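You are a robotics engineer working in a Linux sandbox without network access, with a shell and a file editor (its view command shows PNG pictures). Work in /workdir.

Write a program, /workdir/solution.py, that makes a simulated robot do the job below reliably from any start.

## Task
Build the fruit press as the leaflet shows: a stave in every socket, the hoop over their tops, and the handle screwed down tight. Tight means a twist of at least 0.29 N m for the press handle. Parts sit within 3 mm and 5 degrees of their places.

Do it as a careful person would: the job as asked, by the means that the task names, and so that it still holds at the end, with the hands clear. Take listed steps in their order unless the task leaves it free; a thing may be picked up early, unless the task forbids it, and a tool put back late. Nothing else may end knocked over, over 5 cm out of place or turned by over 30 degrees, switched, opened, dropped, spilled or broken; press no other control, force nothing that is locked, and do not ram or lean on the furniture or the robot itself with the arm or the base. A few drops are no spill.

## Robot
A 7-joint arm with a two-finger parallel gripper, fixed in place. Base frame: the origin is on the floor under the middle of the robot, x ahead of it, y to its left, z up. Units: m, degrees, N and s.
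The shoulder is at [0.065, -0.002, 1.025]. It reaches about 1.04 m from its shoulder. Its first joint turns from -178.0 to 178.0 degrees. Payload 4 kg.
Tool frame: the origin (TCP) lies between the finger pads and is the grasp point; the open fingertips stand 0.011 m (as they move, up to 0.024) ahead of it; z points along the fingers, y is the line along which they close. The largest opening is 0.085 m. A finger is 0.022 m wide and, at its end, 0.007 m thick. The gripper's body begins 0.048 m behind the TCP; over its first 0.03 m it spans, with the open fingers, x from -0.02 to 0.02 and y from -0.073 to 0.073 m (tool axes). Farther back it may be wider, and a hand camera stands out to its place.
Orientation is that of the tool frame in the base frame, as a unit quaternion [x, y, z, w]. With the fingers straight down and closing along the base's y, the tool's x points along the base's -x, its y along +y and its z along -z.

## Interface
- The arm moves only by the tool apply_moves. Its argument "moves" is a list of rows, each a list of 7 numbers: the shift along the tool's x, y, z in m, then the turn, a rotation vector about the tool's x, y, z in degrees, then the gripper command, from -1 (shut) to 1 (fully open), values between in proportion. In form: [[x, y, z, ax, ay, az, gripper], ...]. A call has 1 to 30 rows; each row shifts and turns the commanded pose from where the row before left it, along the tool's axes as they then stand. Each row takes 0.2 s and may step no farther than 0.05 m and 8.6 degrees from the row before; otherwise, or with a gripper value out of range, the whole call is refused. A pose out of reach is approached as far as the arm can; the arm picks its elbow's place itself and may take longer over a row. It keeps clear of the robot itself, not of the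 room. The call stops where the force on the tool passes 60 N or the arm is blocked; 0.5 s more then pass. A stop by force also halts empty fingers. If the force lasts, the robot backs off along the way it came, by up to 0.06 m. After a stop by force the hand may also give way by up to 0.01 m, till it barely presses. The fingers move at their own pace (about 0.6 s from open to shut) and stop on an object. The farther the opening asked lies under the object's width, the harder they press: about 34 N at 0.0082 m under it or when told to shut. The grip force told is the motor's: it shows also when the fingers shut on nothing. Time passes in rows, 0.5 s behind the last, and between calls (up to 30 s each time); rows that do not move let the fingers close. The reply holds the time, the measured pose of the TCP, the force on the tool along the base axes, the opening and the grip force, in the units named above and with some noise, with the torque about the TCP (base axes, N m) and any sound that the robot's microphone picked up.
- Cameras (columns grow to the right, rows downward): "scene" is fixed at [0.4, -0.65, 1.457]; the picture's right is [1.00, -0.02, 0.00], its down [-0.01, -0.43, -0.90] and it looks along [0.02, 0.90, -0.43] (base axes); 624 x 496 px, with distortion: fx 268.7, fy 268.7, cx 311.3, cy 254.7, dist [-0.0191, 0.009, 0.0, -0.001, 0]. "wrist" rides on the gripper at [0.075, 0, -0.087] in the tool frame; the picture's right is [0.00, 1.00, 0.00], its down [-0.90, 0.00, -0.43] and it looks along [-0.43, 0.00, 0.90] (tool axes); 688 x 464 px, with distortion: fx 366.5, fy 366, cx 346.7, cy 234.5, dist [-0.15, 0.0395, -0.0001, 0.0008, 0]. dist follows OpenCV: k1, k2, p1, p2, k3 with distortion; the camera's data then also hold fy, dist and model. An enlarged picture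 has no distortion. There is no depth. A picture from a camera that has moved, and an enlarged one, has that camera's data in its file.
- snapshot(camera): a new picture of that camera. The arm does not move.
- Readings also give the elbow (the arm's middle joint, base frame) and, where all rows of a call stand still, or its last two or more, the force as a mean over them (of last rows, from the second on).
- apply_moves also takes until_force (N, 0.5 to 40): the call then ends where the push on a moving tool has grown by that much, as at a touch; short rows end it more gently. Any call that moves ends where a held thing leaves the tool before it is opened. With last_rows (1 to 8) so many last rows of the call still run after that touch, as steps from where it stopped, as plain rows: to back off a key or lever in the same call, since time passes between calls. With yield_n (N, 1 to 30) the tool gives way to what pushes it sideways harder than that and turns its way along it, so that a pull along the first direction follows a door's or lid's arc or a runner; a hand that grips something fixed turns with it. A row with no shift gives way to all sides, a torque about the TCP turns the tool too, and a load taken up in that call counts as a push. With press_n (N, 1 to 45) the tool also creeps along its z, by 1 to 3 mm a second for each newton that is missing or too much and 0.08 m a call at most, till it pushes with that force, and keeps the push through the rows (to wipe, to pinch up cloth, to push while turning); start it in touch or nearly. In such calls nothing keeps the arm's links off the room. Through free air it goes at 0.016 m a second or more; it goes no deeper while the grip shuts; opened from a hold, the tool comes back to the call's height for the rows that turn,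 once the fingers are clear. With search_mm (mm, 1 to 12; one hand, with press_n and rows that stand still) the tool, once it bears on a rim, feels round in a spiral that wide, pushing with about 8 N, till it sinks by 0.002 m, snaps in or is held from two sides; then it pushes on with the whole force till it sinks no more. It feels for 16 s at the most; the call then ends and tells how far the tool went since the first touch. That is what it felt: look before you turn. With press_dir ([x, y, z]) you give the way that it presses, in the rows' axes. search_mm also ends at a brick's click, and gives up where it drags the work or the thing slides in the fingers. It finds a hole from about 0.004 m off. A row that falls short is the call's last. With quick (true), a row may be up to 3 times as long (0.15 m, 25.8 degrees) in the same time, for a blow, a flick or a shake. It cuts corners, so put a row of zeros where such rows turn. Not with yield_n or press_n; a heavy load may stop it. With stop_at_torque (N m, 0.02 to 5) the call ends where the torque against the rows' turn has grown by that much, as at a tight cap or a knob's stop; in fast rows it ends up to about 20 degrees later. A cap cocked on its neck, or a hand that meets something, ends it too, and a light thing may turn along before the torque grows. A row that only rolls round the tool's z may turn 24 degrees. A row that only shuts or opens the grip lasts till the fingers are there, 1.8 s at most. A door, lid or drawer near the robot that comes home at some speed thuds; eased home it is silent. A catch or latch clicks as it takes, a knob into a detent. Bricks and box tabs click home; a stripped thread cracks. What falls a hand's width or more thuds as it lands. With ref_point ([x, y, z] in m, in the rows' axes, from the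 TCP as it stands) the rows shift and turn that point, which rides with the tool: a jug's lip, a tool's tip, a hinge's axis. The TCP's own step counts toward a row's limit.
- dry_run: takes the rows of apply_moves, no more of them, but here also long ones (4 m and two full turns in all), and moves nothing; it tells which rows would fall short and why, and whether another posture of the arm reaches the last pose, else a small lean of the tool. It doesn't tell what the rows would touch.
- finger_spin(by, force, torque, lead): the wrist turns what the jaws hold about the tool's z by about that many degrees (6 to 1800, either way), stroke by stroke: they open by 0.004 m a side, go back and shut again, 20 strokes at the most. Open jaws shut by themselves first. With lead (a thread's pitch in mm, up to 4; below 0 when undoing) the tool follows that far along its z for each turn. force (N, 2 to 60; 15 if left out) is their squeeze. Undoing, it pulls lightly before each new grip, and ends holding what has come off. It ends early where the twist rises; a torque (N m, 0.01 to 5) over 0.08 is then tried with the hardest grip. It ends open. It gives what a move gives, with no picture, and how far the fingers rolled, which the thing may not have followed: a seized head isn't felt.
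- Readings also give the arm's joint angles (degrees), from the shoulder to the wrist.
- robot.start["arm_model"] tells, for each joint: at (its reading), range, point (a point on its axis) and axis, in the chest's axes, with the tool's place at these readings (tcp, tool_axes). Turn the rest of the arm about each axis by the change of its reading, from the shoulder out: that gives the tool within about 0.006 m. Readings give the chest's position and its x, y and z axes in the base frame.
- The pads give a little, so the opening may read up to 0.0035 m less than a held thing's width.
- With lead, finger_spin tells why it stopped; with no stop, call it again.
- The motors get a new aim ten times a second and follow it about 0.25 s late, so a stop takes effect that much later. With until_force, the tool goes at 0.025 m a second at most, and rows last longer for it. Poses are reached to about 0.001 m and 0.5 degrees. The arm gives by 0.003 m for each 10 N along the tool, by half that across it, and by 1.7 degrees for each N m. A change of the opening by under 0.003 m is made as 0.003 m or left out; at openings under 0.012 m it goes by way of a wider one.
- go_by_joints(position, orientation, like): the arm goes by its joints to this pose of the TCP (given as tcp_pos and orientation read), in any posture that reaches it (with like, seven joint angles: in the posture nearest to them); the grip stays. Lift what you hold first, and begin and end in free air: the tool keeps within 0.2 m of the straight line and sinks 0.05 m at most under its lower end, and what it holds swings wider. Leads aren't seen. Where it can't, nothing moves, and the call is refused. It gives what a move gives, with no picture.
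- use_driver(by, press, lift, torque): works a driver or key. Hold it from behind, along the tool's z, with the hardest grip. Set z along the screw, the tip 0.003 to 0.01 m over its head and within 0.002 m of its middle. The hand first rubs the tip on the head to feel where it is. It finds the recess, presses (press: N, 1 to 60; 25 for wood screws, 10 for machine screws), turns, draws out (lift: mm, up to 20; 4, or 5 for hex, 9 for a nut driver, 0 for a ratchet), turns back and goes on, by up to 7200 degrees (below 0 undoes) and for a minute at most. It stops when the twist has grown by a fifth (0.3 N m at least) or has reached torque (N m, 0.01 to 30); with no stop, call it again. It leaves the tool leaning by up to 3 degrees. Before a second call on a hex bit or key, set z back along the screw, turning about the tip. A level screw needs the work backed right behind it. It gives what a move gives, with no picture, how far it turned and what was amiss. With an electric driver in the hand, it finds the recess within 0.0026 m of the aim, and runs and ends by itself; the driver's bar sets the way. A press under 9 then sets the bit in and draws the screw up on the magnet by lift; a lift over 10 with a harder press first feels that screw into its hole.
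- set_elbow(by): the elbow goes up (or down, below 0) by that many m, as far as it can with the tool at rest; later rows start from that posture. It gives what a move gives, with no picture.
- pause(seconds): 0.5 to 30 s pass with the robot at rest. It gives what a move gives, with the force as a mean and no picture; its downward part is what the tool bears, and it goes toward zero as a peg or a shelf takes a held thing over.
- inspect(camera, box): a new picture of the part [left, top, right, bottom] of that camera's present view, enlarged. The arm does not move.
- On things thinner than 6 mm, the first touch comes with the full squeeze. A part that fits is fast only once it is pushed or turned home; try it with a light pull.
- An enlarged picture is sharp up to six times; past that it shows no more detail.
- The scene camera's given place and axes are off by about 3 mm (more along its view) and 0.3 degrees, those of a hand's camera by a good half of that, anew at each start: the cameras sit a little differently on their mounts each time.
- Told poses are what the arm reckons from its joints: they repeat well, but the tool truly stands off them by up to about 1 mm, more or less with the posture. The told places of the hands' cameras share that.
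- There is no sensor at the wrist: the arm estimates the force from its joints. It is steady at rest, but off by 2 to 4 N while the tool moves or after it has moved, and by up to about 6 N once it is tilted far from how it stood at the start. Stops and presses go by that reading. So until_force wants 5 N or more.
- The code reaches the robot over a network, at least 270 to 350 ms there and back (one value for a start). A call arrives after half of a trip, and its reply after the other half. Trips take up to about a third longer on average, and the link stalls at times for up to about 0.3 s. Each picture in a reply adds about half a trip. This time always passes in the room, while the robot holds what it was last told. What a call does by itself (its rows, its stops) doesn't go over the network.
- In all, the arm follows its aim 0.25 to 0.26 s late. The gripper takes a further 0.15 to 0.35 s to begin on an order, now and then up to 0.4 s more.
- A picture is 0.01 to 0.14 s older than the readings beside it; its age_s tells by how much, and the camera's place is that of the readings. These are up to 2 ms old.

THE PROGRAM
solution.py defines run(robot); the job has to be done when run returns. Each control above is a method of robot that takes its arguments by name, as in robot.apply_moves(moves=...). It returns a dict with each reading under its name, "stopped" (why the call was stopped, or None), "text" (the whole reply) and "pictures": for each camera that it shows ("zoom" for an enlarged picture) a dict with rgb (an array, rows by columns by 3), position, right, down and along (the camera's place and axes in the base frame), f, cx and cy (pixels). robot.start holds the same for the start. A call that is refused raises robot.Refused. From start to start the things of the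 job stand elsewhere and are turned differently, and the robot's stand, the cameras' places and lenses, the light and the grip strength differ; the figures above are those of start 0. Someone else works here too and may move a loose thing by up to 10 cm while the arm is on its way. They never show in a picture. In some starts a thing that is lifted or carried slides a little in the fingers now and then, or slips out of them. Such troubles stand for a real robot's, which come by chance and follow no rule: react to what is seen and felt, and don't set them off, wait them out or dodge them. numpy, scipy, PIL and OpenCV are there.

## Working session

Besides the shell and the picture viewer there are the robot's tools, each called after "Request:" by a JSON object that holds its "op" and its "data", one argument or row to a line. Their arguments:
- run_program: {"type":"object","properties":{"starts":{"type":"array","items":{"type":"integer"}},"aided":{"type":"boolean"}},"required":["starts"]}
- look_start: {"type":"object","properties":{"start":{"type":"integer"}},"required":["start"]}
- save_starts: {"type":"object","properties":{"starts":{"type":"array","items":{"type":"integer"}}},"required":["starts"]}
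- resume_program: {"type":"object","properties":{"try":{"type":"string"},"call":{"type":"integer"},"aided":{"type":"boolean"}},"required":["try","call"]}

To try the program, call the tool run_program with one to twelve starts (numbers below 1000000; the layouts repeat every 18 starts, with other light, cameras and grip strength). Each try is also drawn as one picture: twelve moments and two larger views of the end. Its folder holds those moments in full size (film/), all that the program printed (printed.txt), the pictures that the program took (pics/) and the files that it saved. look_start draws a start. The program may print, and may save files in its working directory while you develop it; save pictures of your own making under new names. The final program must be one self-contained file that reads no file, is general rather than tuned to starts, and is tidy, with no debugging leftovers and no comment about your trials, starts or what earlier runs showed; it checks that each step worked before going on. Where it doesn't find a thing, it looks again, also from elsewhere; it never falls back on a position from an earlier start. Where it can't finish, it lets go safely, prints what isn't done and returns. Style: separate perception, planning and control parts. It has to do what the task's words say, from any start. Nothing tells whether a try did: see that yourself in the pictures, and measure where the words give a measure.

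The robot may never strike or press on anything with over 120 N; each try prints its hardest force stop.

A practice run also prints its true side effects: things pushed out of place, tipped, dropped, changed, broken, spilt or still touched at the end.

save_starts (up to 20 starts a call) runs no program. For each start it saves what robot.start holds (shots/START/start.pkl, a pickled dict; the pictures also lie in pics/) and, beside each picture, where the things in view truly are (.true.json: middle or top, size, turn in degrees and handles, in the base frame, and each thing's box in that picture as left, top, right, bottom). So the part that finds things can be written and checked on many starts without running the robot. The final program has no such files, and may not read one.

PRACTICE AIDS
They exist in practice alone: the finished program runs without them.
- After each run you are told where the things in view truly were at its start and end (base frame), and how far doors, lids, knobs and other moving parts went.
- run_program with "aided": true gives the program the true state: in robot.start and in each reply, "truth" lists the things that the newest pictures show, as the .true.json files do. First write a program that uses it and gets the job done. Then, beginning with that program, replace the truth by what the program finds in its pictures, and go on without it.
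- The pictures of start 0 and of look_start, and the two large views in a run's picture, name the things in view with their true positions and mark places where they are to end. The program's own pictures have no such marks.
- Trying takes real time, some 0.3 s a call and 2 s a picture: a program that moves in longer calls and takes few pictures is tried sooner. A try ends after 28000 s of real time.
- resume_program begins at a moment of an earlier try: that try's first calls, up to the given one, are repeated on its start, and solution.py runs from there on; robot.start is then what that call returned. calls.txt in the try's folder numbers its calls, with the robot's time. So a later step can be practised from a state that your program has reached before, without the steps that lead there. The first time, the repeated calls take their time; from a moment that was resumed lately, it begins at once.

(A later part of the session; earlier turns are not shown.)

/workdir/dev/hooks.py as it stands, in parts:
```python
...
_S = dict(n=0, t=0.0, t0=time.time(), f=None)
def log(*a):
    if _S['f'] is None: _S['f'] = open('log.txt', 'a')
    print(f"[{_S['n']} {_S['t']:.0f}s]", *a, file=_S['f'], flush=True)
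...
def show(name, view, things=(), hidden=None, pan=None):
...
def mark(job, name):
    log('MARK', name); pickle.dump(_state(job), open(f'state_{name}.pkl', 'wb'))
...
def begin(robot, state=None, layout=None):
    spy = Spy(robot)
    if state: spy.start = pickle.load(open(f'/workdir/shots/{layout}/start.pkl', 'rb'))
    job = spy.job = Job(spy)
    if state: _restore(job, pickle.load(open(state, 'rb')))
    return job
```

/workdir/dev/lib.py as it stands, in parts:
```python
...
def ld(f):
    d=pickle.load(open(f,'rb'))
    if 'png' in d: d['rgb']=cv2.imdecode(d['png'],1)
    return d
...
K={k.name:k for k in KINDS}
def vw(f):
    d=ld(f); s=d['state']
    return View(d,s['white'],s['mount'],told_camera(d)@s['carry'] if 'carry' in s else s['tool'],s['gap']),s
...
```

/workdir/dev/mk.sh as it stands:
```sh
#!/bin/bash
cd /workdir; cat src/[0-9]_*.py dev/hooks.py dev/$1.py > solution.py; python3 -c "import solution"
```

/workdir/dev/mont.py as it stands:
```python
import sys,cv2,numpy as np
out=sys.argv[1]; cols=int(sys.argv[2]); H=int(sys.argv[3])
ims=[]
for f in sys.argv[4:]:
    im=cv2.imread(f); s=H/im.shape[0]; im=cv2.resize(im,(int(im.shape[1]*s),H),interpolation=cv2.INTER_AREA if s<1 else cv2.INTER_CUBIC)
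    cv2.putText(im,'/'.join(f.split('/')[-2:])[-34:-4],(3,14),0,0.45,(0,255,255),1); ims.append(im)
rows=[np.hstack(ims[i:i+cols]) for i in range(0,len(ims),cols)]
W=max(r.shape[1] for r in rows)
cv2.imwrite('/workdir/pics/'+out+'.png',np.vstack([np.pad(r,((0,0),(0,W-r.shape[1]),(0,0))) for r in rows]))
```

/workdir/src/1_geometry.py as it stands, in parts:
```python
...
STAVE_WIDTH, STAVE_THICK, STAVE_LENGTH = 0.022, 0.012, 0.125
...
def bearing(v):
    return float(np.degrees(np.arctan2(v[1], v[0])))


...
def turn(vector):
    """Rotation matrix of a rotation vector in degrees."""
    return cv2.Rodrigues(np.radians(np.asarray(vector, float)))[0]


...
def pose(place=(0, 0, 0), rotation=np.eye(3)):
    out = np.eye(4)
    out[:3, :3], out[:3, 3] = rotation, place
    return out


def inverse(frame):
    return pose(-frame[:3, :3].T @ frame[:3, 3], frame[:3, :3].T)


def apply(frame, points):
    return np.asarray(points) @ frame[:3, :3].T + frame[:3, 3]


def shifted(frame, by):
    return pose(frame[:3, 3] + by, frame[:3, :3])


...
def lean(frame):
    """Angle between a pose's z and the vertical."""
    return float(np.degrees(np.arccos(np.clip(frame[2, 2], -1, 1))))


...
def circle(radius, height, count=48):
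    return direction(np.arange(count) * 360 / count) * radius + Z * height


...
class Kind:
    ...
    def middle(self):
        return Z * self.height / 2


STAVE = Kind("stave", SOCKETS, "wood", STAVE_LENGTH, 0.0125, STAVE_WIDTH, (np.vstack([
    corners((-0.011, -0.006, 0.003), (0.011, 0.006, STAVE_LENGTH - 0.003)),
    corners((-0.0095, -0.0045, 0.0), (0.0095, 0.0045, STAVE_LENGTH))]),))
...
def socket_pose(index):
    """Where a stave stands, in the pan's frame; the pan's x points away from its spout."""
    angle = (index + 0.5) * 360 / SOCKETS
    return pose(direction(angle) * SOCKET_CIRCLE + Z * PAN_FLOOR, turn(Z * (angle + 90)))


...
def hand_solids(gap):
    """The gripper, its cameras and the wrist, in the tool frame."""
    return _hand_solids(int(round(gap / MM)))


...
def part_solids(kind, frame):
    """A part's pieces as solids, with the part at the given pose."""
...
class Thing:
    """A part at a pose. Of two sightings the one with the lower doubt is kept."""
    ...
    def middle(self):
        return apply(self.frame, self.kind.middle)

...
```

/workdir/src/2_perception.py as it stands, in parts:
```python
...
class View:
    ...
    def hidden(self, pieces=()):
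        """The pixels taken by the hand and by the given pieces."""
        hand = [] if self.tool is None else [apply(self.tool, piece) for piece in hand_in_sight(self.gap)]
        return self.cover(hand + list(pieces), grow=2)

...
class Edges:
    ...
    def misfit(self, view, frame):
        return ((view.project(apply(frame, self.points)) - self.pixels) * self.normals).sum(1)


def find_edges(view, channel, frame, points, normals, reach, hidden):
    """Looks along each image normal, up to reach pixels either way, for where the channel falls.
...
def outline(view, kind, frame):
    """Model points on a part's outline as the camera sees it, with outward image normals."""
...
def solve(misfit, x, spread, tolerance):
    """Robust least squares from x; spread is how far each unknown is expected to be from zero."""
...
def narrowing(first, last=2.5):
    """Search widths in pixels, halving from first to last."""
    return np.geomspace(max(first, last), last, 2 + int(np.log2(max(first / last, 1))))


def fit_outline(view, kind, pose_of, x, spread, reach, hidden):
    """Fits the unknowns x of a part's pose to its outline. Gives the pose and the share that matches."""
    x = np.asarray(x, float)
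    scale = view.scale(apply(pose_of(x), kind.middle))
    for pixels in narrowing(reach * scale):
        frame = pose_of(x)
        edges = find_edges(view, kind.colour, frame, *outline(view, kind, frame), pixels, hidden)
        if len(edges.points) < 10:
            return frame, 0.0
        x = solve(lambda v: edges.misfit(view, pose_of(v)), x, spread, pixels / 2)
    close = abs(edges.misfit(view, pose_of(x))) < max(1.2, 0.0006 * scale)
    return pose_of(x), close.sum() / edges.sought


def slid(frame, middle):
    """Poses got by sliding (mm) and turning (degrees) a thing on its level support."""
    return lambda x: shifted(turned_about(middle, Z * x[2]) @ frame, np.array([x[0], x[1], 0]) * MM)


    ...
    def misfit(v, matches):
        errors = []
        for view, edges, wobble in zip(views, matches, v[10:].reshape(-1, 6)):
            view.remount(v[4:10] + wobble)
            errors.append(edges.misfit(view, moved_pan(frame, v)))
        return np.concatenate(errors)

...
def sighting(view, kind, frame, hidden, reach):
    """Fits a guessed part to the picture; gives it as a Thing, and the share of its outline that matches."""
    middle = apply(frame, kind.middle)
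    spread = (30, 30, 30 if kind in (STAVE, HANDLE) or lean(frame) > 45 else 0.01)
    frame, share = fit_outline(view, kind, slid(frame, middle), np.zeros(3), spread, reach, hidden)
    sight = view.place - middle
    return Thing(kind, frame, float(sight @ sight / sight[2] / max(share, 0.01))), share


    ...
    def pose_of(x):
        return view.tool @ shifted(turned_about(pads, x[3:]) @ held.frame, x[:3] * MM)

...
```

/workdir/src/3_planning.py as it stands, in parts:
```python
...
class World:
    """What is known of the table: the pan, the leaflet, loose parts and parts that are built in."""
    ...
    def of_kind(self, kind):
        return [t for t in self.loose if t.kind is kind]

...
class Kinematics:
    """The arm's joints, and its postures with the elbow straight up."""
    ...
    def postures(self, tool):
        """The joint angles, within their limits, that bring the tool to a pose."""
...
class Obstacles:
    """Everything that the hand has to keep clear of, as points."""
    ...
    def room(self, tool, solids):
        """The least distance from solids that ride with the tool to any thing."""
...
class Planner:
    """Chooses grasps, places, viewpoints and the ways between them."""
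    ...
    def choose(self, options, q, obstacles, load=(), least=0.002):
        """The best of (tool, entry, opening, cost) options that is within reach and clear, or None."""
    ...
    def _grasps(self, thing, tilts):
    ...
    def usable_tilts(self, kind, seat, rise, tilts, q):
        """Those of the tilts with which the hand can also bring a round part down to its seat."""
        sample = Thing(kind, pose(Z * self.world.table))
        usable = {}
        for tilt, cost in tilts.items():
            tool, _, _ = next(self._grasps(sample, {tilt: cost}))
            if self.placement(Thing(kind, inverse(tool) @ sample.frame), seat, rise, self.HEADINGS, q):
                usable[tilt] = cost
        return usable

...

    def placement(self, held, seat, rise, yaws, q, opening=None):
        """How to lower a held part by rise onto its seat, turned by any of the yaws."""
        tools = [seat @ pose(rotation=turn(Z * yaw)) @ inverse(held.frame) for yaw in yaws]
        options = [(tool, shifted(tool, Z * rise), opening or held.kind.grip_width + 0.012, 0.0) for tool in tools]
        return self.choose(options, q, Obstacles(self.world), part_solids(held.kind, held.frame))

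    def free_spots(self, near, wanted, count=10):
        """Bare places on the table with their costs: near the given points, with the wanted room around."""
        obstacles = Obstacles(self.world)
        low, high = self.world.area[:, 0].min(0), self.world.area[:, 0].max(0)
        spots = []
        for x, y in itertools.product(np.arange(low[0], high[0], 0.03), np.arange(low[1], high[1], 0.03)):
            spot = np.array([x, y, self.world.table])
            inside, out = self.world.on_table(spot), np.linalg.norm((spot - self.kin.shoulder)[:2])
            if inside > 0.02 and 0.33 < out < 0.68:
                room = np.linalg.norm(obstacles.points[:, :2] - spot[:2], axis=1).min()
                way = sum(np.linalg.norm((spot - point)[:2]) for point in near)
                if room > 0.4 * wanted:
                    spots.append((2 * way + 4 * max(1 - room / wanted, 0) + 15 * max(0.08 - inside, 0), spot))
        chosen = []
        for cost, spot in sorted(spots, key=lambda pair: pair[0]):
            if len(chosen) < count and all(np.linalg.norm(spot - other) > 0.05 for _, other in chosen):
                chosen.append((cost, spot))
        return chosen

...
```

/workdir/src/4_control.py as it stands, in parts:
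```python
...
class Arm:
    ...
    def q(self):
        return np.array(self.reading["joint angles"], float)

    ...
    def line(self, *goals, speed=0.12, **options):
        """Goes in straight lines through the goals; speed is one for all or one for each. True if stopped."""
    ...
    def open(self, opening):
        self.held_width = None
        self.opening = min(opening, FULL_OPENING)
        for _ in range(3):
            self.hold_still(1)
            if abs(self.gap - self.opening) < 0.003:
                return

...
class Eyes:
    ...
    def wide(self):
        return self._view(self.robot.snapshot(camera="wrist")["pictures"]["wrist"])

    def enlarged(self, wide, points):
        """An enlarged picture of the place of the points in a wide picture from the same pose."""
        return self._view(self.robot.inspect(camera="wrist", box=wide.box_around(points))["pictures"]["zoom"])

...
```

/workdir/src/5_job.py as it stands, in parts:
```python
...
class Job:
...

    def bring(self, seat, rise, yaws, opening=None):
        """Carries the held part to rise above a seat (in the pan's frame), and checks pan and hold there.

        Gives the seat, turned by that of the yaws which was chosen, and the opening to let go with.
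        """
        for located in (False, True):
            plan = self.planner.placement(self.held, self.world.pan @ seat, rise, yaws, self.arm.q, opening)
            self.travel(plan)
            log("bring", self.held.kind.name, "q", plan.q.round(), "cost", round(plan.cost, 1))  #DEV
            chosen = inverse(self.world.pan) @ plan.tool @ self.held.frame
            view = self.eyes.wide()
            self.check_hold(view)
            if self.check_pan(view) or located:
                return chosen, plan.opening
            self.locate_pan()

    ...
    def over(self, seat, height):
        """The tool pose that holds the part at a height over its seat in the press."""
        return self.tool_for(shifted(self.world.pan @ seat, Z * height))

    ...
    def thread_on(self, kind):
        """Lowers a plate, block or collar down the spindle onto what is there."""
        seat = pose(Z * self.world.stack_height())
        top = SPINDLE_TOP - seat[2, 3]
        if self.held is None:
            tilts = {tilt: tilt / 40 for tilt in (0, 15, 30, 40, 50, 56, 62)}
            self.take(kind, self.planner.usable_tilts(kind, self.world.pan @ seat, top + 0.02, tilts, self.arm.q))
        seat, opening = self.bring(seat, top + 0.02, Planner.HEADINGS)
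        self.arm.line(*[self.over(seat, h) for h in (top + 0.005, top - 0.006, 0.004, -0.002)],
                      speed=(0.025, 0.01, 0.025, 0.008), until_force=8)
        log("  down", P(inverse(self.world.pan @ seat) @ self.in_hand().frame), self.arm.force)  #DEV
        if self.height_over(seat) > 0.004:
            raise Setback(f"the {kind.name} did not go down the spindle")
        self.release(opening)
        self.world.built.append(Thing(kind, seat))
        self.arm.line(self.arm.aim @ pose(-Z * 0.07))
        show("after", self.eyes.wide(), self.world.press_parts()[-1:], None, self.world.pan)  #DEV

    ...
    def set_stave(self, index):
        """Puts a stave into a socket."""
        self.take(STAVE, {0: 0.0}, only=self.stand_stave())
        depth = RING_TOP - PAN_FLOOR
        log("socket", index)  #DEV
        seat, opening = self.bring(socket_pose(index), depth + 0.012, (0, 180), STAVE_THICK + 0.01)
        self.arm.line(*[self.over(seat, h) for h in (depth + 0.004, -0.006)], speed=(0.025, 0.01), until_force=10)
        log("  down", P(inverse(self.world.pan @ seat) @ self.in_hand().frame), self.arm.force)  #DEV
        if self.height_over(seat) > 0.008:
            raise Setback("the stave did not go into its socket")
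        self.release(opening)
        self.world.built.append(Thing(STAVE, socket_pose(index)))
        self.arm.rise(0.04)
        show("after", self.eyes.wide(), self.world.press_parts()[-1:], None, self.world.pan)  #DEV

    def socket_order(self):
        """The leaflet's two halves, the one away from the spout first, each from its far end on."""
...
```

```bash
cd /workdir/runs/009_start4 && cat log.txt | grep -v MARK | cut -c1-150; python3 ../../dev/mont.py m 2 464 $(ls *hold.jpg | sed -n '2p;6p;10p;12p')
```

```text
[0 0s] take stave [724.1 233.9 745.6] yaw -94.7 lean 90.0 tilt 35 q [  33.   45.    0.  102.   77.   21. -108.] cost 1.0
[4 186s]   seen [-0.67  0.31  0.  ] -0.1 0.73
[9 203s] stand [ 535.  -131.9  739.6] yaw 15.0 lean 0.0 q [ 18.  45.   0. 111.  71.  60.  28.] cost 1.7
[10 203s]   hold [-0.88  0.37  1.02] [-0.36  0.43  0.45] 0.98
[11 206s]   down [-0.1 -0.2  1.2] yaw -0.1 lean 0.1 [ 0.  -2.5  3.4]
[14 209s] take stave [ 535.  -131.9  739.6] yaw 15.0 lean 0.0 tilt 0 q [-16.  31.   0.  88.  -0.  61.  31.] cost 0.6
[18 217s]   seen [-1.22  2.24  0.  ] -0.1 1.0
[21 224s] socket 9
[23 227s] bring stave q [-4. 42.  0. 64. -0. 74. 18.] cost 1.4
[24 227s]   hold [ 0.79  0.35 -0.19] [-0.44  0.01  0.06] 0.99
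[24 227s]   pan [ 0.05  0.03 -0.  ] 0.02 0.92 203
[25 232s]   down [ 0.  -1.   0.6] yaw 0.1 lean 0.3 [-0.4 -1.7  9.3]
[28 235s] take stave [516.3 227.5 745.6] yaw -94.7 lean 90.0 tilt 35 q [ 20.  61.   0.  60. -14.  91. 159.] cost 1.3
[32 248s]   seen [0.45 0.11 0.  ] 0.0 0.92
[37 264s] stand [ 535.  -131.9  739.6] yaw -165.0 lean 0.0 q [ 18.  45.   0. 111.  71.  60.  28.] cost 2.0
[38 264s]   hold [-1.4   0.31  0.57] [ 0.15  0.04 -0.28] 0.97
[39 267s]   down [-0.2 -0.4  1. ] yaw 0.0 lean 0.1 [ 0.5 -1.2  3.4]
[42 270s] take stave [ 535.  -131.9  739.6] yaw -165.0 lean 0.0 tilt 0 q [-16.  31.   0.  88.  -0.  61.  31.] cost 0.6
[46 278s]   seen [-1.18  2.85  0.  ] 0.7 1.0
[49 284s] socket 10
[51 290s] bring stave q [-2. 46.  0. 56.  0. 78. 47.] cost 1.5
[52 290s]   hold [ 0.26  0.41 -0.44] [-0.38  0.23  0.08] 0.97
[52 290s]   pan [ 0.26  0.09 -0.  ] 0.0 0.93 199
[53 295s]    ! apply_moves stopped in row 17: touch
[53 295s]   down [-0.   1.   0.1] yaw -0.1 lean 0.1 [-0.1 -0.9  1.2]
[56 298s] take stave [533.5 279.7 745.6] yaw -93.1 lean 90.0 tilt 35 q [ 24.  67.   0.  47. -15.  98. 155.] cost 1.0
[60 309s]   seen [ 0.76 -0.25  0.  ] 0.2 0.54
[60 309s] take stave [533.5 279.7 745.6] yaw -93.1 lean 90.0 tilt 35 q [ 24.  67.   0.  47. -15.  98. 155.] cost 0.5
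[62 312s]   seen [ 0.75 -0.26  0.  ] 0.1 0.52
[62 312s] take stave [533.5 279.7 745.6] yaw -93.1 lean 90.0 tilt 35 q [ 24.  67.   0.  47. -15.  98. 155.] cost 0.5
[64 314s]   seen [ 0.75 -0.24  0.  ] 0.2 0.55
[69 330s] stand [ 535.  -131.9  739.6] yaw -165.0 lean 0.0 q [ 18.  45.   0. 111.  71.  60.  28.] cost 2.2
[70 330s]   hold [-1.05  0.3   0.37] [ 0.24 -0.23 -0.39] 0.98
[71 333s]   down [-0.1 -0.2  0.6] yaw 0.0 lean 0.1 [ 0.8 -2.1  2.3]
[74 336s] take stave [ 535.  -131.9  739.6] yaw -165.0 lean 0.0 tilt 0 q [-16.  31.   0.  88.  -0.  61.  31.] cost 0.6
[78 343s]   seen [-1.19  2.59  0.  ] 0.5 1.0
[81 350s] socket 11
[83 357s] bring stave q [ 1. 49.  0. 50. -0. 81. 74.] cost 1.6
[84 357s]   hold [ 0.77  0.36 -0.55] [-0.21  0.2   0.07] 0.99
[84 357s]   pan [-0.3  -0.02  0.  ] -0.01 0.94 191
[85 362s]   down [-0.3  1.6  0.3] yaw -0.2 lean 0.3 [-1.4 -1.5  8.7]
[88 365s] take stave [518.9 336.  745.6] yaw -94.0 lean 90.0 tilt 35 q [ 28.  69.   0.  42. -18.  99. 150.] cost 0.8
[92 374s]   seen [ 0.53 -0.29  0.  ] -0.0 0.52
[92 374s] take stave [518.9 336.  745.6] yaw -94.0 lean 90.0 tilt 35 q [ 28.  69.   0.  42. -18.  99. 150.] cost 0.3
[94 376s]   seen [ 0.51 -0.36  0.  ] -0.0 0.51
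[94 376s] take stave [518.9 336.  745.6] yaw -94.0 lean 90.0 tilt 35 q [ 28.  69.   0.  42. -18.  99. 150.] cost 0.3
[96 379s]   seen [ 0.51 -0.41  0.  ] -0.1 0.57
[101 396s] stand [475.  288.1 739.6] yaw 60.0 lean 0.0 q [ 13.  69.   0.  49. -35. 106. -39.] cost 1.6
[102 396s]   hold [-1.02  0.3   0.35] [ 0.1   0.01 -0.17] 0.91
[103 400s]   down [0.5 0.1 0.5] yaw -0.1 lean 0.3 [-0.5 -1.4  3.5]
[106 402s] take stave [475.  288.1 739.6] yaw 60.0 lean 0.0 tilt 0 q [35. 33.  0. 85. -0. 62. 25.] cost 0.8
[110 410s]   seen [1.   0.83 0.  ] 0.1 1.0
[113 416s] socket 0
[115 422s] bring stave q [  4.  49.   0.  50.  -0.  81. 101.] cost 1.7
[116 422s]   hold [ 0.12  0.36 -0.8 ] [-0.07  0.12  0.06] 0.94
[116 422s]   pan [ 0.47 -0.06 -0.  ] 0.01 0.92 174
[117 427s]   down [ 0.3 -1.   0.7] yaw 0.2 lean 0.2 [-1.7 -0.4  9. ]
[120 430s] take stave [689.1 291.2 745.6] yaw -93.6 lean 90.0 tilt 40 q [ 43.  46.   0. 104. -90. -28.  51.] cost 1.2
[124 440s]   seen [0.76 0.16 0.  ] -0.0 0.74
[129 460s] stand [655.  258.1 739.6] yaw 75.0 lean 0.0 q [  43.   46.    0.  101.  -92.  -41. -134.] cost 1.6
[130 460s]   hold [-0.06  0.3   1.3 ] [-0.51  0.02  0.57] 0.97
[131 463s]   down [-0.1  0.1  0.1] yaw 0.0 lean 0.2 [ 0.  -2.3  1.5]
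[134 466s] take stave [655.  258.1 739.6] yaw 75.0 lean 0.0 tilt 0 q [  23.   53.    0.   45.   -0.   82. -128.] cost 1.0
[138 477s]   seen [-0.81  3.17  0.  ] 0.4 0.86
[141 483s] socket 1
[143 489s] bring stave q [  7.  47.   0.  55.   0.  79. -52.] cost 1.4
[144 489s]   hold [1.76 0.15 1.46] [-0.04  0.04  0.02] 0.64
[144 489s]   pan [-0.22  0.19 -0.  ] -0.03 0.85 121
[145 495s]   down [ 0.3  0.1 -1.3] yaw -0.1 lean 0.1 [-1.4 -0.8  6.5]
[148 498s] take stave [547.4 179.3 745.6] yaw -89.5 lean 90.0 tilt 35 q [ 39.  34.   0. 138. -48. -29.  11.] cost 1.5
[152 509s]   seen [ 1.22 -0.31  0.  ] 0.1 0.8
[157 525s] stand [475.  168.1 739.6] yaw -165.0 lean 0.0 q [-11.  50.   0.  96. -50.  74. -31.] cost 1.5
[158 525s]   hold [-0.91  0.31  0.84] [-0.2   0.25  0.24] 0.98
[159 528s]   down [0.3 0.2 0.9] yaw 0.2 lean 0.1 [-1.5 -0.4  5.6]
[162 531s] take stave [475.  168.1 739.6] yaw -165.0 lean 0.0 tilt 0 q [22. 26.  0. 97. -0. 57. -7.] cost 0.5
[166 538s]   seen [-0.32 -0.48  0.  ] 0.4 1.0
[169 544s] socket 2
[171 548s] bring stave q [  9.  43.   0.  63.  -0.  75. -24.] cost 1.5
[172 548s]   hold [ 0.13 -0.1   0.7 ] [ 0.28 -9.54  0.  ] 0.75
[172 548s]   pan [ 0.26 -0.17  0.  ] -0.03 0.85 110
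[173 553s]    ! apply_moves stopped in row 10: touch
[173 553s]   down [ 1.6 -2.1 17.8] yaw 0.2 lean 0.7 [-0.7 -0.3  1.7]
[173 553s] SETBACK the stave did not go into its socket
```

View /workdir/pics/m.png

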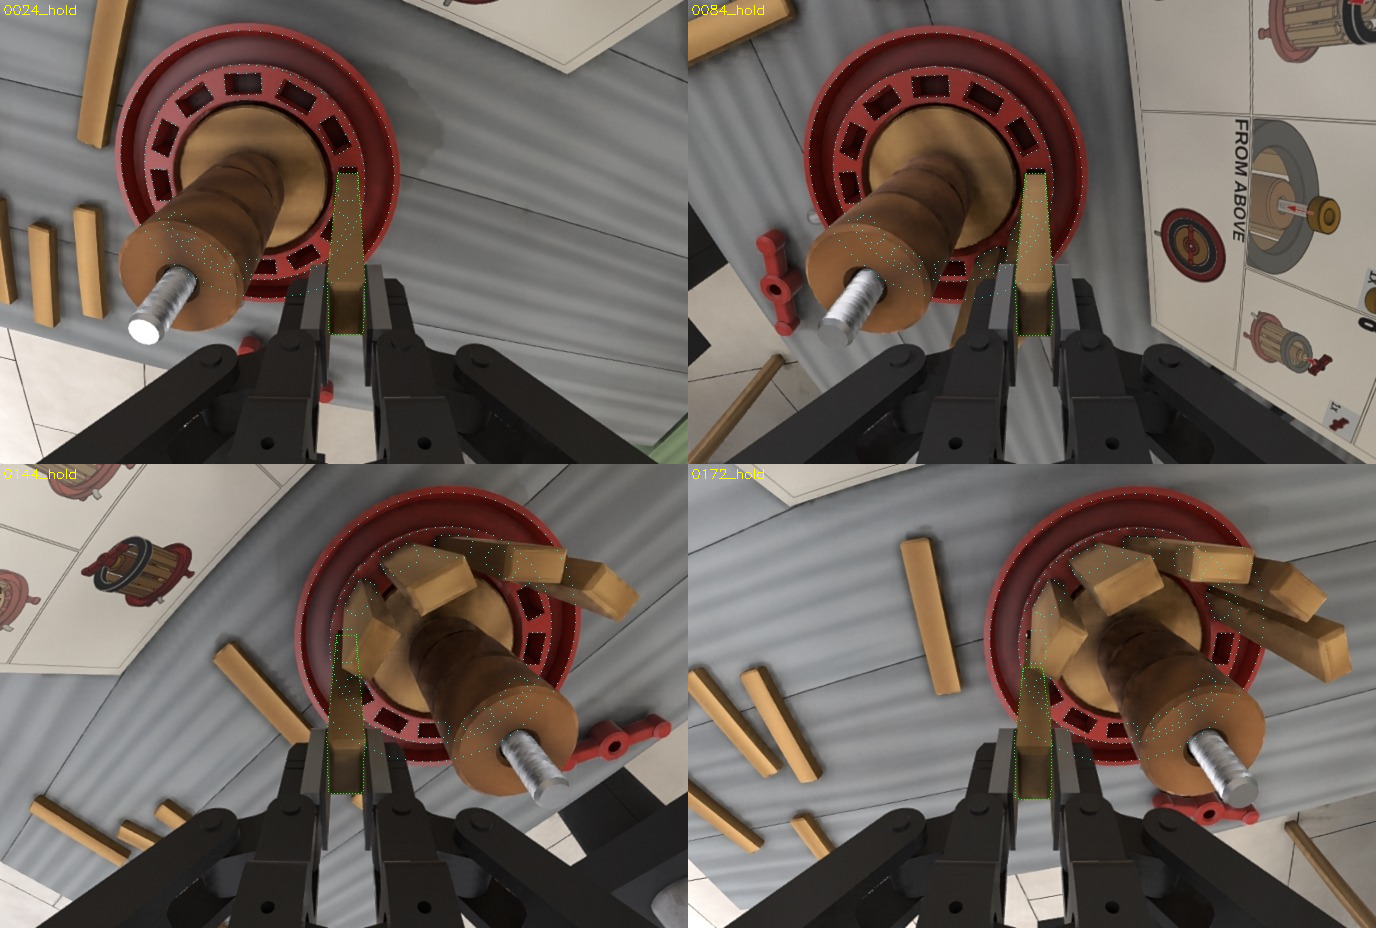

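```bash
cd /workdir/runs/009_start4 && python3 ../../dev/mont.py m 2 464 0060_seen.jpg 0004_seen.jpg 0042_stood.jpg 0134_stood.jpg; sed -n '37,42p;51,55p;83,87p' trace.txt | cut -c1-200
```

```text
37 263.7 go_by_joints {} -> [0.5291, -0.1104, 0.8574] [0.6, -3.0, -1.2] [0.27, 0.23, 0.14] 0.022 30.3 [18.6, 45.0, 0.5, 111.1, 71.3, 59.4, 28.2]
38 263.7 snapshot {'camera': 'wrist'} ->
39 266.8 apply_moves {'moves': (9, [22.7, -0.4, 14.3, -0.1, 0.0, 0.3], -1.0), 'until_force': 6} -> [0.5288, -0.1091, 0.8325] [0.5, -1.2, 3.4] [0.19, 0.29, 0.24] 0.022 30.6 [19.2, 48.3, 1.0, 111.1, 72.
40 268.6 apply_moves {'moves': (1, [0.0, 0.0, 0.0, 0.0, 0.0, 0.0], 0.18)} -> [0.5287, -0.109, 0.8324] [0.9, -1.9, -0.7] [0.24, 0.22, 0.27] 0.0501 0.0 [19.2, 48.3, 1.0, 111.1, 72.8, 57.9, 24.2]
41 270.2 apply_moves {'moves': (3, [-32.8, 0.2, -62.9, 0.0, 0.0, 0.0], 0.18)} -> [0.5203, -0.0779, 0.8937] [0.1, -3.1, -2.0] [0.21, 0.19, -0.09] 0.0501 0.0 [21.6, 40.5, -1.7, 110.0, 65.8, 64.4, 32.3]
42 270.2 snapshot {'camera': 'wrist'} ->
51 289.9 go_by_joints {} -> [0.6705, -0.0201, 0.9422] [0.3, -0.4, -1.5] [0.22, 0.01, 0.11] 0.012 31.2 [-2.1, 46.0, 0.0, 55.9, -0.2, 77.9, 47.0]
52 289.9 snapshot {'camera': 'wrist'} ->
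53 294.9 apply_moves {'moves': (17, [0.1, 0.0, 36.4, 0.4, -0.2, -0.1], -1.0), 'until_force': 10} -> [0.6707, -0.0205, 0.9117] [-0.1, -0.9, 1.2] [0.14, -0.18, 0.18] 0.012 30.4 [-2.1, 47.7, 0.0, 58.3, 0
54 296.3 apply_moves {'moves': (1, [0.0, 0.0, 0.0, 0.0, 0.0, 0.0], -0.48)} -> [0.6699, -0.02, 0.9118] [-0.7, -0.4, 0.7] [0.18, -0.2, 0.07] 0.022 0.0 [-2.0, 47.6, 0.0, 58.6, 0.1, 74.3, 46.7]
55 297.5 apply_moves {'moves': (2, [-0.1, -0.3, -40.0, 0.0, 0.0, 0.0], -0.48)} -> [0.6706, -0.0199, 0.9518] [-0.3, -1.1, -0.4] [0.12, -0.09, 0.09] 0.022 0.0 [-2.0, 46.2, -0.1, 53.9, 0.1, 80.3, 46.7]
83 357.2 go_by_joints {} -> [0.6868, 0.0087, 0.9418] [-0.7, -0.9, -0.7] [0.27, -0.15, 0.07] 0.012 31.0 [-0.2, 49.0, -2.5, 50.1, 2.0, 81.0, 73.0]
84 357.2 snapshot {'camera': 'wrist'} ->
85 361.7 apply_moves {'moves': (16, [-0.7, -0.5, 36.5, 0.2, -0.2, -0.1], -1.0), 'until_force': 10} -> [0.6872, 0.0076, 0.9118] [-1.4, -1.5, 8.7] [0.16, -0.13, 0.08] 0.012 30.5 [0.3, 49.9, -0.7, 53.9, 
86 363.5 apply_moves {'moves': (1, [0.0, 0.0, 0.0, 0.0, 0.0, 0.0], -0.48)} -> [0.6872, 0.0077, 0.9117] [-0.6, -1.0, 0.4] [0.26, -0.21, 0.09] 0.022 0.0 [0.3, 49.9, -0.7, 53.7, 0.7, 76.4, 73.7]
87 364.8 apply_moves {'moves': (2, [-0.1, -0.1, -40.0, 0.0, 0.0, 0.0], -0.48)} -> [0.6864, 0.0081, 0.9461] [-0.2, -1.6, -0.4] [0.18, 0.13, 0.12] 0.022 0.0 [0.3, 48.7, -0.9, 50.0, 0.7, 81.4, 73.7]
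```

View /workdir/pics/m.png

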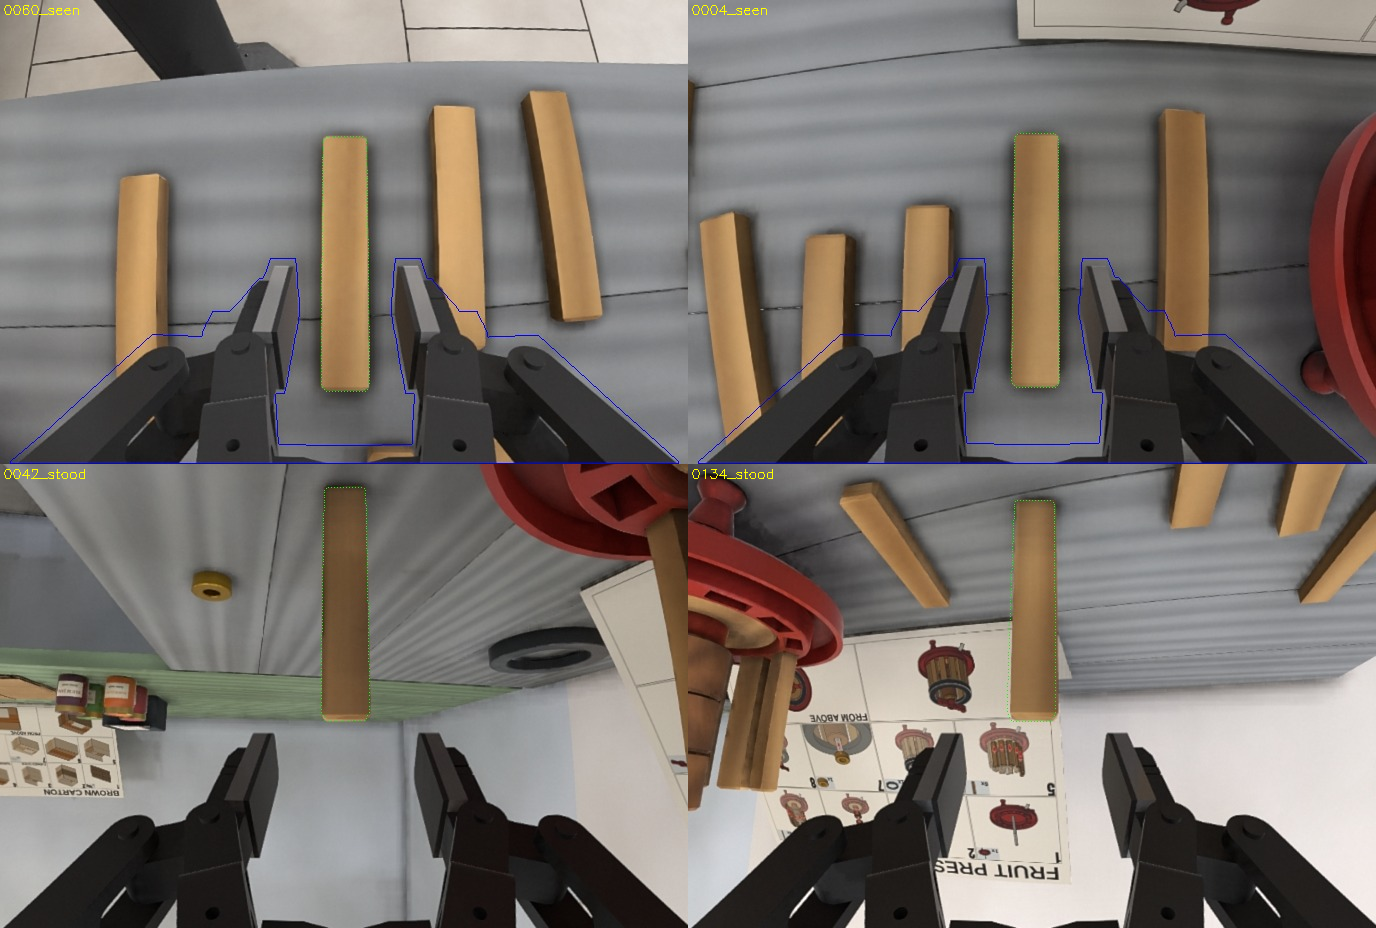

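```bash
cd /workdir && python3 - <<'EOF'
p='src/2_perception.py'; s=open(p).read()
i=s.index("def fit_outline("); j=s.index("def slid(")
s=s[:i]+'''def fit_outline(view, kind, pose_of, spread, reach, hidden):
    """Fits the unknowns of a part's pose to its outline. Gives the pose and the share that matches.

    A last unknown takes up the pixel or so by which blur swells a bright part.
    """
    x = np.zeros(len(spread) + 1)
    scale = view.scale(apply(pose_of(x), kind.middle))
    for pixels in narrowing(reach * scale):
        frame = pose_of(x)
        edges = find_edges(view, kind.colour, frame, *outline(view, kind, frame), pixels, hidden)
        if len(edges.points) < 10:
            return frame, 0.0
        x = solve(lambda v: edges.misfit(view, pose_of(v)) + v[-1], x, (*spread, 0.3), pixels / 2)
    close = abs(edges.misfit(view, pose_of(x)) + np.clip(x[-1], -1.2, 1.2)) < max(1.2, 0.0006 * scale)
    return pose_of(x), close.sum() / edges.sought


'''+s[j:]
s=s.replace("slid(frame, middle), np.zeros(3), spread, reach, hidden)","slid(frame, middle), spread, reach, hidden)")
open(p,'w').write(s)

p='src/3_planning.py'; s=open(p).read()
i=s.index("    def placement("); j=s.index("    def free_spots(")
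s=s[:i]+'''    def placement(self, held, seat, offset, yaws, q, opening=None):
        """How to bring a held part onto its seat from that offset, turned by any of the yaws."""
        tools = [seat @ pose(rotation=turn(Z * yaw)) @ inverse(held.frame) for yaw in yaws]
        options = [(tool, shifted(tool, seat[:3, :3] @ offset), opening or held.kind.grip_width + 0.012, 0.0)
                   for tool in tools]
        return self.choose(options, q, Obstacles(self.world), part_solids(held.kind, held.frame))

'''+s[j:]
s=s.replace("seat, rise, self.HEADINGS, q):\n                usable","seat, Z * rise, self.HEADINGS, q):\n                usable")
open(p,'w').write(s)

p='src/5_job.py'; s=open(p).read()
s=s.replace('''    def bring(self, seat, rise, yaws, opening=None):
        """Carries the held part to rise above a seat''','''    def bring(self, seat, offset, yaws, opening=None):
        """Carries the held part to an offset from a seat''')
s=s.replace("self.world.pan @ seat, rise, yaws, self.arm.q, opening)","self.world.pan @ seat, offset, yaws, self.arm.q, opening)")
s=s.replace("self.bring(seat, top + 0.02, Planner.HEADINGS)","self.bring(seat, Z * (top + 0.02), Planner.HEADINGS)")
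s=s.replace('''        seat, opening = self.bring(socket_pose(index), depth + 0.012, (0, 180), STAVE_THICK + 0.01)
''','''        seat, opening = self.bring(socket_pose(index), Z * (depth + 0.014) - Y * 0.022, (0, 180), STAVE_THICK + 0.01)
        self.arm.line(self.over(seat, depth + 0.004), speed=0.025)  #DEV
        v = self.eyes.wide(); v = self.eyes.enlarged(v, apply(self.world.pan @ seat, circle(0.035, depth)))  #DEV
        show("foot", v, [Thing(STAVE, v.tool @ self.held.frame)], None, self.world.pan)  #DEV
''')
open(p,'w').write(s)
EOF
grep MARK runs/009_start4/log.txt
cat > dev/t.py <<'EOF'
exec(open('/workdir/dev/lib.py').read())
for f in sorted(glob.glob('runs/009_start4/*_seen.jpg')):
    v,s=vw(f[:-9]+'.pkl')
    L=[Thing(K[n],fr) for n,fr,d in s['loose']]; t=min(L,key=lambda t:np.linalg.norm(t.middle[:2]-apply(s['tool'],Z*0.03)[:2]))
    seen,sh=sighting(v,t.kind,t.frame,v.hidden(),0.006); print(f[-13:],(seen.middle-t.middle)*1000,round(sh,2))
EOF
python3 dev/t.py
cat > dev/x2.py <<'EOF'
def run(robot):
    job=begin(robot,'/workdir/runs/009_start4/state_stave4.pkl',4)
    try:
        for n,i in list(enumerate(job.socket_order()))[5:]: job.set_stave(i); mark(job,f'stave{n}')
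    except Setback as e: log('SETBACK',e)
    print('real',time.time()-_S['t0'])
EOF
dev/mk.sh x2; sed -n '88,92p;236,240p' runs/009_start4/calls.txt; wc -l runs/009_start4/calls.txt
```

```text
[28 235s] MARK stave0
[56 298s] MARK stave1
[88 365s] MARK stave2
[120 430s] MARK stave3
[148 498s] MARK stave4
0004_seen.jpg [-0.45  0.28  0.  ] 0.94
0018_seen.jpg [-1.25  2.24  0.  ] 1.0
0032_seen.jpg [0.41 0.14 0.  ] 1.0
0046_seen.jpg [-1.22  2.83  0.  ] 1.0
0060_seen.jpg [ 0.65 -0.28  0.  ] 0.98
0062_seen.jpg [ 0.63 -0.28  0.  ] 0.98
0064_seen.jpg [ 0.6  -0.28  0.  ] 0.98
0078_seen.jpg [-1.23  2.58  0.  ] 1.0
0092_seen.jpg [ 0.45 -0.28  0.  ] 0.98
0094_seen.jpg [ 0.42 -0.28  0.  ] 0.98
0096_seen.jpg [ 0.41 -0.28  0.  ] 0.98
0110_seen.jpg [1.   0.82 0.  ] 1.0
0124_seen.jpg [1.05 0.13 0.  ] 0.92
0138_seen.jpg [-1.23  1.53  0.  ] 0.9
0152_seen.jpg [ 1.45 -0.37  0.  ] 0.94
0166_seen.jpg [-0.34 -0.49  0.  ] 1.0
88 175.7 s apply_moves
89 177.1 s apply_moves
90 177.4 s snapshot
91 179.9 s apply_moves
92 182.5 s go_by_joints
236 497.0 s apply_moves
237 498.2 s apply_moves
238 498.5 s snapshot
239 500.7 s apply_moves
240 502.7 s go_by_joints
263 runs/009_start4/calls.txt
```

```bash
cd /workdir && cat > dev/x2.py <<'EOF'
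def run(robot):
    job=begin(robot,'/workdir/runs/009_start4/state_stave4.pkl',4)
    try:
        for n,i in enumerate([2]+job.socket_order()[6:],5): job.set_stave(i); mark(job,f'stave{n}')
    except Setback as e: log('SETBACK',e)
    print('real',time.time()-_S['t0'])
EOF
dev/mk.sh x2
```

```text
(no output)
```

Request:
{"op": "resume_program", "data": {
  "try": "009_start4",
  "call": 238,
  "aided": true
}}

```text
start 4: the program ran to its end; ended at 865 s after 186 calls; force stops 0; side effects: none; picture: runs/010_start4/film.png
truly, at the start (base frame, m): fruit press pan middle [0.614, 0.024, 0.843], turned -90.0 degrees; pressing plate middle [0.637, -0.193, 0.755], turned -103.0 degrees; pressing block middle [0.464, -0.169, 0.758], turned -100.0 degrees; pressing block middle [0.539, -0.347, 0.758], turned 173.0 degrees; pressing block middle [0.625, -0.352, 0.758], turned 137.0 degrees; thrust collar middle [0.456, -0.252, 0.746], turned -62.0 degrees; oak stave middle [0.486, 0.178, 0.746], turned -90.0 degrees; oak stave middle [0.455, 0.232, 0.746], turned -95.0 degrees; oak stave middle [0.473, 0.282, 0.746], turned -93.0 degrees; oak stave middle [0.458, 0.339, 0.746], turned -94.0 degrees; oak stave middle [0.449, 0.398, 0.746], turned -91.0 degrees; oak stave middle [0.535, 0.508, 0.746], turned -71.0 degrees; oak stave middle [0.671, 0.163, 0.746], turned -98.0 degrees; oak stave middle [0.662, 0.239, 0.746], turned -95.0 degrees; oak stave middle [0.628, 0.294, 0.746], turned -94.0 degrees; oak stave middle [0.617, 0.347, 0.746], turned -93.0 degrees
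truly, at the end (base frame, m): fruit press pan middle [0.614, 0.024, 0.843], turned -90.0 degrees; pressing plate middle [0.626, 0.025, 0.795], turned -74.0 degrees; pressing block middle [0.626, 0.025, 0.828], turned -37.0 degrees; pressing block middle [0.625, 0.025, 0.9], turned -160.0 degrees; pressing block middle [0.626, 0.024, 0.864], turned 153.0 degrees; thrust collar middle [0.456, -0.252, 0.746], turned -62.0 degrees; oak stave middle [0.643, 0.086, 0.842], turned 165.0 degrees; oak stave middle [0.671, -0.021, 0.842], turned -135.0 degrees; oak stave middle [0.688, 0.007, 0.842], turned -105.0 degrees; oak stave middle [0.688, 0.041, 0.842], turned 105.0 degrees; oak stave middle [0.609, -0.037, 0.842], turned -15.0 degrees; oak stave middle [0.581, 0.07, 0.842], turned 45.0 degrees; oak stave middle [0.671, 0.163, 0.746], turned -98.0 degrees; oak stave middle [0.642, -0.038, 0.842], turned 15.0 degrees; oak stave middle [0.672, 0.07, 0.842], turned 135.0 degrees; oak stave middle [0.564, 0.041, 0.842], turned 75.0 degrees
real 617.5798983573914
```

```bash
cd /workdir/runs/010_start4 && grep -E -A5 "socket" log.txt | grep -E "socket|hold|down|SET" | cut -c1-120; tail -4 log.txt | cut -c1-200; python3 ../../dev/mont.py m 3 306 *foot.jpg
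```

```text
[21 544s] socket 2
[24 548s]   hold [0.   0.38 0.53] [-0.21  0.07  0.07] 0.99
[28 555s]   down [-0.6  0.6 -0.3] yaw -0.1 lean 0.2 [-0.2 -0.8  8.7]
[52 604s] socket 8
[55 609s]   hold [-0.91 -0.17 -0.2 ] [-0.22  0.27 -0.02] 0.96
[59 616s]   down [0.6 0.1 0.3] yaw 0.0 lean 0.2 [ 0.1 -0.6  1.3]
[83 662s] socket 7
[86 669s]   hold [-0.05 -0.31  0.95] [-0.19  0.3  -0.07] 1.0
[90 676s]   down [-0.9 -0.1 -0.4] yaw -0.0 lean 0.1 [-2.  -0.5  9.3]
[114 722s] socket 6
[117 727s]   hold [ 0.4  -0.26 -0.35] [-0.04  0.05 -0.04] 0.96
[121 735s]   down [0.4 0.7 0.5] yaw -0.2 lean 0.2 [-1.  -0.3  2. ]
[145 790s] socket 5
[148 794s]   hold [ 0.04 -0.14 -0.14] [-0.01  0.09 -0.02] 0.96
[152 801s]   down [ 0.1 -0.4  0.9] yaw 0.0 lean 0.1 [ 0.2 -0.8  2.5]
[176 850s] socket 4
[179 854s]   hold [-0.08 -0.04 -0.02] [-0.15 -0.01 -0.02] 0.96
[183 861s]   down [-0.2  1.2  0.4] yaw 0.1 lean 0.3 [-0.5 -0.3  0.2]
[183 861s]    ! apply_moves stopped in row 15: touch
[183 861s]   down [-0.2  1.2  0.4] yaw 0.1 lean 0.3 [-0.5 -0.3  0.2]
[186 864s] MARK stave10
[186 864s] SETBACK no stave can be taken
```

View /workdir/pics/m.png

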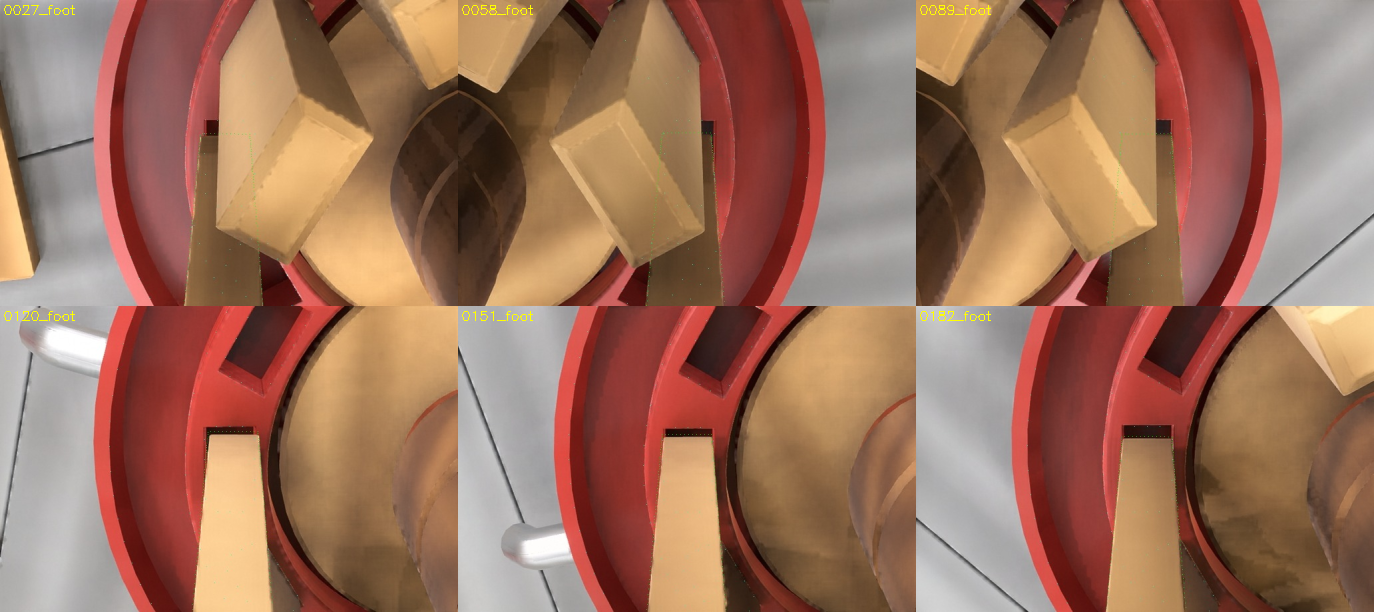

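```bash
cd /workdir && cat >> dev/lib.py <<'EOF'
def world_of(s,layout):
    T=lambda L:[Thing(K[n],f,d) for n,f,d in L]
    w=World(s['pan']); w.leaflet,w.area,w.loose,w.built=s['leaflet'],s['area'],T(s['loose']),T(s['built'])
    kin=Kinematics(ld(f'/workdir/shots/{layout}/start.pkl'))
    return w,Planner(kin,w)
EOF
cat > dev/t.py <<'EOF'
exec(open('/workdir/dev/lib.py').read())
for f in ('runs/008_start4/state_block2.pkl','runs/010_start4/state_stave10.pkl'):
    s=ld(f); w,pl=world_of(s,4)
    print([(t.kind.name,t.middle[:2].round(3).tolist()) for t in w.loose])
    t=min(w.of_kind(STAVE),key=lambda t:np.linalg.norm(t.middle[:2]-[.671,.163]))
    ob=Obstacles(w,but=t)
    for tool,op,c in pl._grasps(t,{35:0,25:0,45:0,52:0}):
        if c>0.01: continue
        e=shifted(tool,Z*0.05)
        print(round(180-lean(tool)),round(bearing(tool[:3,2])),[q.round() for q in pl.kin.postures(tool)],len(pl.kin.postures(e)),round(ob.room(tool,hand_solids(op))*1000,1))
EOF
python3 dev/t.py
```

```text
[('stave', [0.727, 0.459]), ('stave', [0.534, 0.508]), ('stave', [0.617, 0.348]), ('stave', [0.627, 0.295]), ('stave', [0.634, 0.4]), ('stave', [0.662, 0.239]), ('stave', [0.448, 0.395]), ('stave', [0.456, 0.337]), ('stave', [0.471, 0.283]), ('stave', [0.454, 0.233]), ('stave', [0.485, 0.178]), ('stave', [0.668, 0.163]), ('handle', [0.418, -0.032]), ('hoop', [0.859, -0.327]), ('collar', [0.455, -0.251])]
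35 171 [] 0 -0.0
25 171 [] 0 1.5
45 171 [] 0 -42.7
52 171 [] 0 -48.7
35 -9 [array([  26.,   48.,    0.,  107.,  104.,   19., -134.]), array([ 26.,  48.,   0., 107., -76., -19.,  46.])] 2 -7.7
25 -9 [array([ 23.,  48.,   0.,  98.,  46.,  18., -73.]), array([  23.,   48.,    0.,   98., -134.,  -18.,  107.])] 2 -7.4
45 -9 [array([  29.,   51.,    0.,  113.,  129.,   34., -163.]), array([ 29.,  51.,   0., 113., -51., -34.,  17.])] 2 -7.0
52 -9 [array([ 32.,  55.,   0., 116., -45., -46.,   8.])] 1 -7.4
[('hoop', [0.859, -0.327]), ('collar', [0.455, -0.251]), ('handle', [0.418, -0.031]), ('stave', [0.671, 0.163])]
35 172 [] 0 -2.7
25 172 [] 0 1.8
45 172 [] 0 -45.1
52 172 [] 0 -49.4
35 -8 [array([  25.,   48.,    0.,  106.,  104.,   19., -133.]), array([ 25.,  48.,   0., 106., -76., -19.,  47.])] 2 -8.6
25 -8 [array([ 22.,  48.,   0.,  98.,  45.,  18., -72.]), array([  22.,   48.,    0.,   98., -135.,  -18.,  108.])] 2 -7.0
45 -8 [array([  29.,   51.,    0.,  113.,  130.,   33., -163.]), array([ 29.,  51.,   0., 113., -50., -33.,  17.])] 2 -8.9
52 -8 [array([ 31.,  55.,   0., 116., -44., -45.,   8.])] 1 -8.7
```

```bash
cd /workdir/runs/010_start4 && sed -n '93,124p' trace.txt | python3 -c "
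import sys,re
p=None
for l in sys.stdin:
    a=l.split(); t=float(a[1]); m=re.findall(r'\[[^\[\]]*\]',l)
    print(a[0],round(t-p,1) if p else 0,a[2],(m[0],m[-1]) if a[2]=='go_by_joints' else l[l.index('{'):l.index('}')][:70]); p=t
"
```

```text
93 0 snapshot {'camera': 'wrist'
94 2.5 apply_moves {'moves': (1, [0.0, 0.0, 0.0, 0.0, 0.0, 0.0], -0.15)
95 1.8 go_by_joints ('[0.5039, 0.026, 0.9665]', '[3.3, 22.5, 0.5, 93.4, -0.7, 63.9, -47.7]')
96 3.2 go_by_joints ('[0.6045, 0.396, 0.8108]', '[42.6, 48.8, -0.8, 86.3, 42.0, 24.7, -68.4]')
97 0.0 snapshot {'camera': 'wrist'
98 3.4 apply_moves {'moves': (10, [-20.5, 0.5, 37.3, 0.0, 0.0, 0.0], -0.15), 'until_force
99 1.4 apply_moves {'moves': (1, [0.0, 0.0, 0.0, 0.0, 0.0, 0.0], -1.0)
100 1.3 apply_moves {'moves': (2, [20.0, 0.0, -34.6, 0.0, 0.0, 0.0], -1.0)
101 4.9 go_by_joints ('[0.5537, 0.3096, 0.8855]', '[50.1, 41.0, 0.0, 91.0, 49.7, 50.2, -4.8]')
102 3.4 go_by_joints ('[0.5455, 0.2695, 0.8566]', '[58.3, 51.1, 0.9, 100.6, 76.1, 62.1, 32.3]')
103 0.0 snapshot {'camera': 'wrist'
104 3.1 apply_moves {'moves': (9, [22.7, 0.6, 11.9, 0.1, -0.2, -0.2], -1.0), 'until_force'
105 1.4 apply_moves {'moves': (1, [0.0, 0.0, 0.0, 0.0, 0.0, 0.0], 0.18)
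106 1.4 apply_moves {'moves': (3, [-34.7, -0.2, -59.9, 0.0, 0.0, 0.0], 0.18)
107 0.0 snapshot {'camera': 'wrist'
108 1.9 apply_moves {'moves': (1, [0.0, 0.0, 0.0, 0.0, 0.0, 0.0], -0.15)
109 3.0 go_by_joints ('[0.5171, 0.2163, 0.9646]', '[43.4, 37.2, -1.7, 79.5, 34.3, 78.6, 41.4]')
110 2.7 go_by_joints ('[0.5653, 0.2579, 0.9238]', '[26.4, 40.5, -1.3, 70.2, 1.2, 69.2, 32.5]')
111 0.0 snapshot {'camera': 'wrist'
112 3.8 apply_moves {'moves': (12, [1.6, -1.4, 51.5, 0.0, 0.0, -0.5], -0.15), 'until_force
113 1.6 apply_moves {'moves': (1, [0.0, 0.0, 0.0, 0.0, 0.0, 0.0], -1.0)
114 1.2 apply_moves {'moves': (2, [0.0, 0.0, -40.0, 0.0, 0.0, 0.0], -1.0)
115 4.3 go_by_joints ('[0.5415, 0.094, 0.9622]', '[9.6, 28.7, -2.4, 84.2, 1.6, 67.2, 92.7]')
116 1.5 go_by_joints ('[0.542, 0.0034, 0.9444]', '[0.0, 28.5, -0.1, 88.0, -0.2, 63.4, 105.0]')
117 0.0 snapshot {'camera': 'wrist'
118 2.3 apply_moves {'moves': (5, [-0.4, 22.3, 10.3, 0.0, -0.1, 0.2], -1.0)
119 0.0 snapshot {'camera': 'wrist'
120 0.0 inspect {'camera': 'wrist', 'box': [283, 126, 407, 245]
121 5.0 apply_moves {'moves': (15, [0.1, 0.0, 28.0, 0.0, 0.0, 0.0], -1.0), 'until_force': 
122 1.4 apply_moves {'moves': (1, [0.0, 0.0, 0.0, 0.0, 0.0, 0.0], -0.48)
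123 1.2 apply_moves {'moves': (2, [-0.1, 0.0, -40.0, 0.0, 0.0, 0.0], -0.48)
124 0.0 snapshot {'camera': 'wrist'
```

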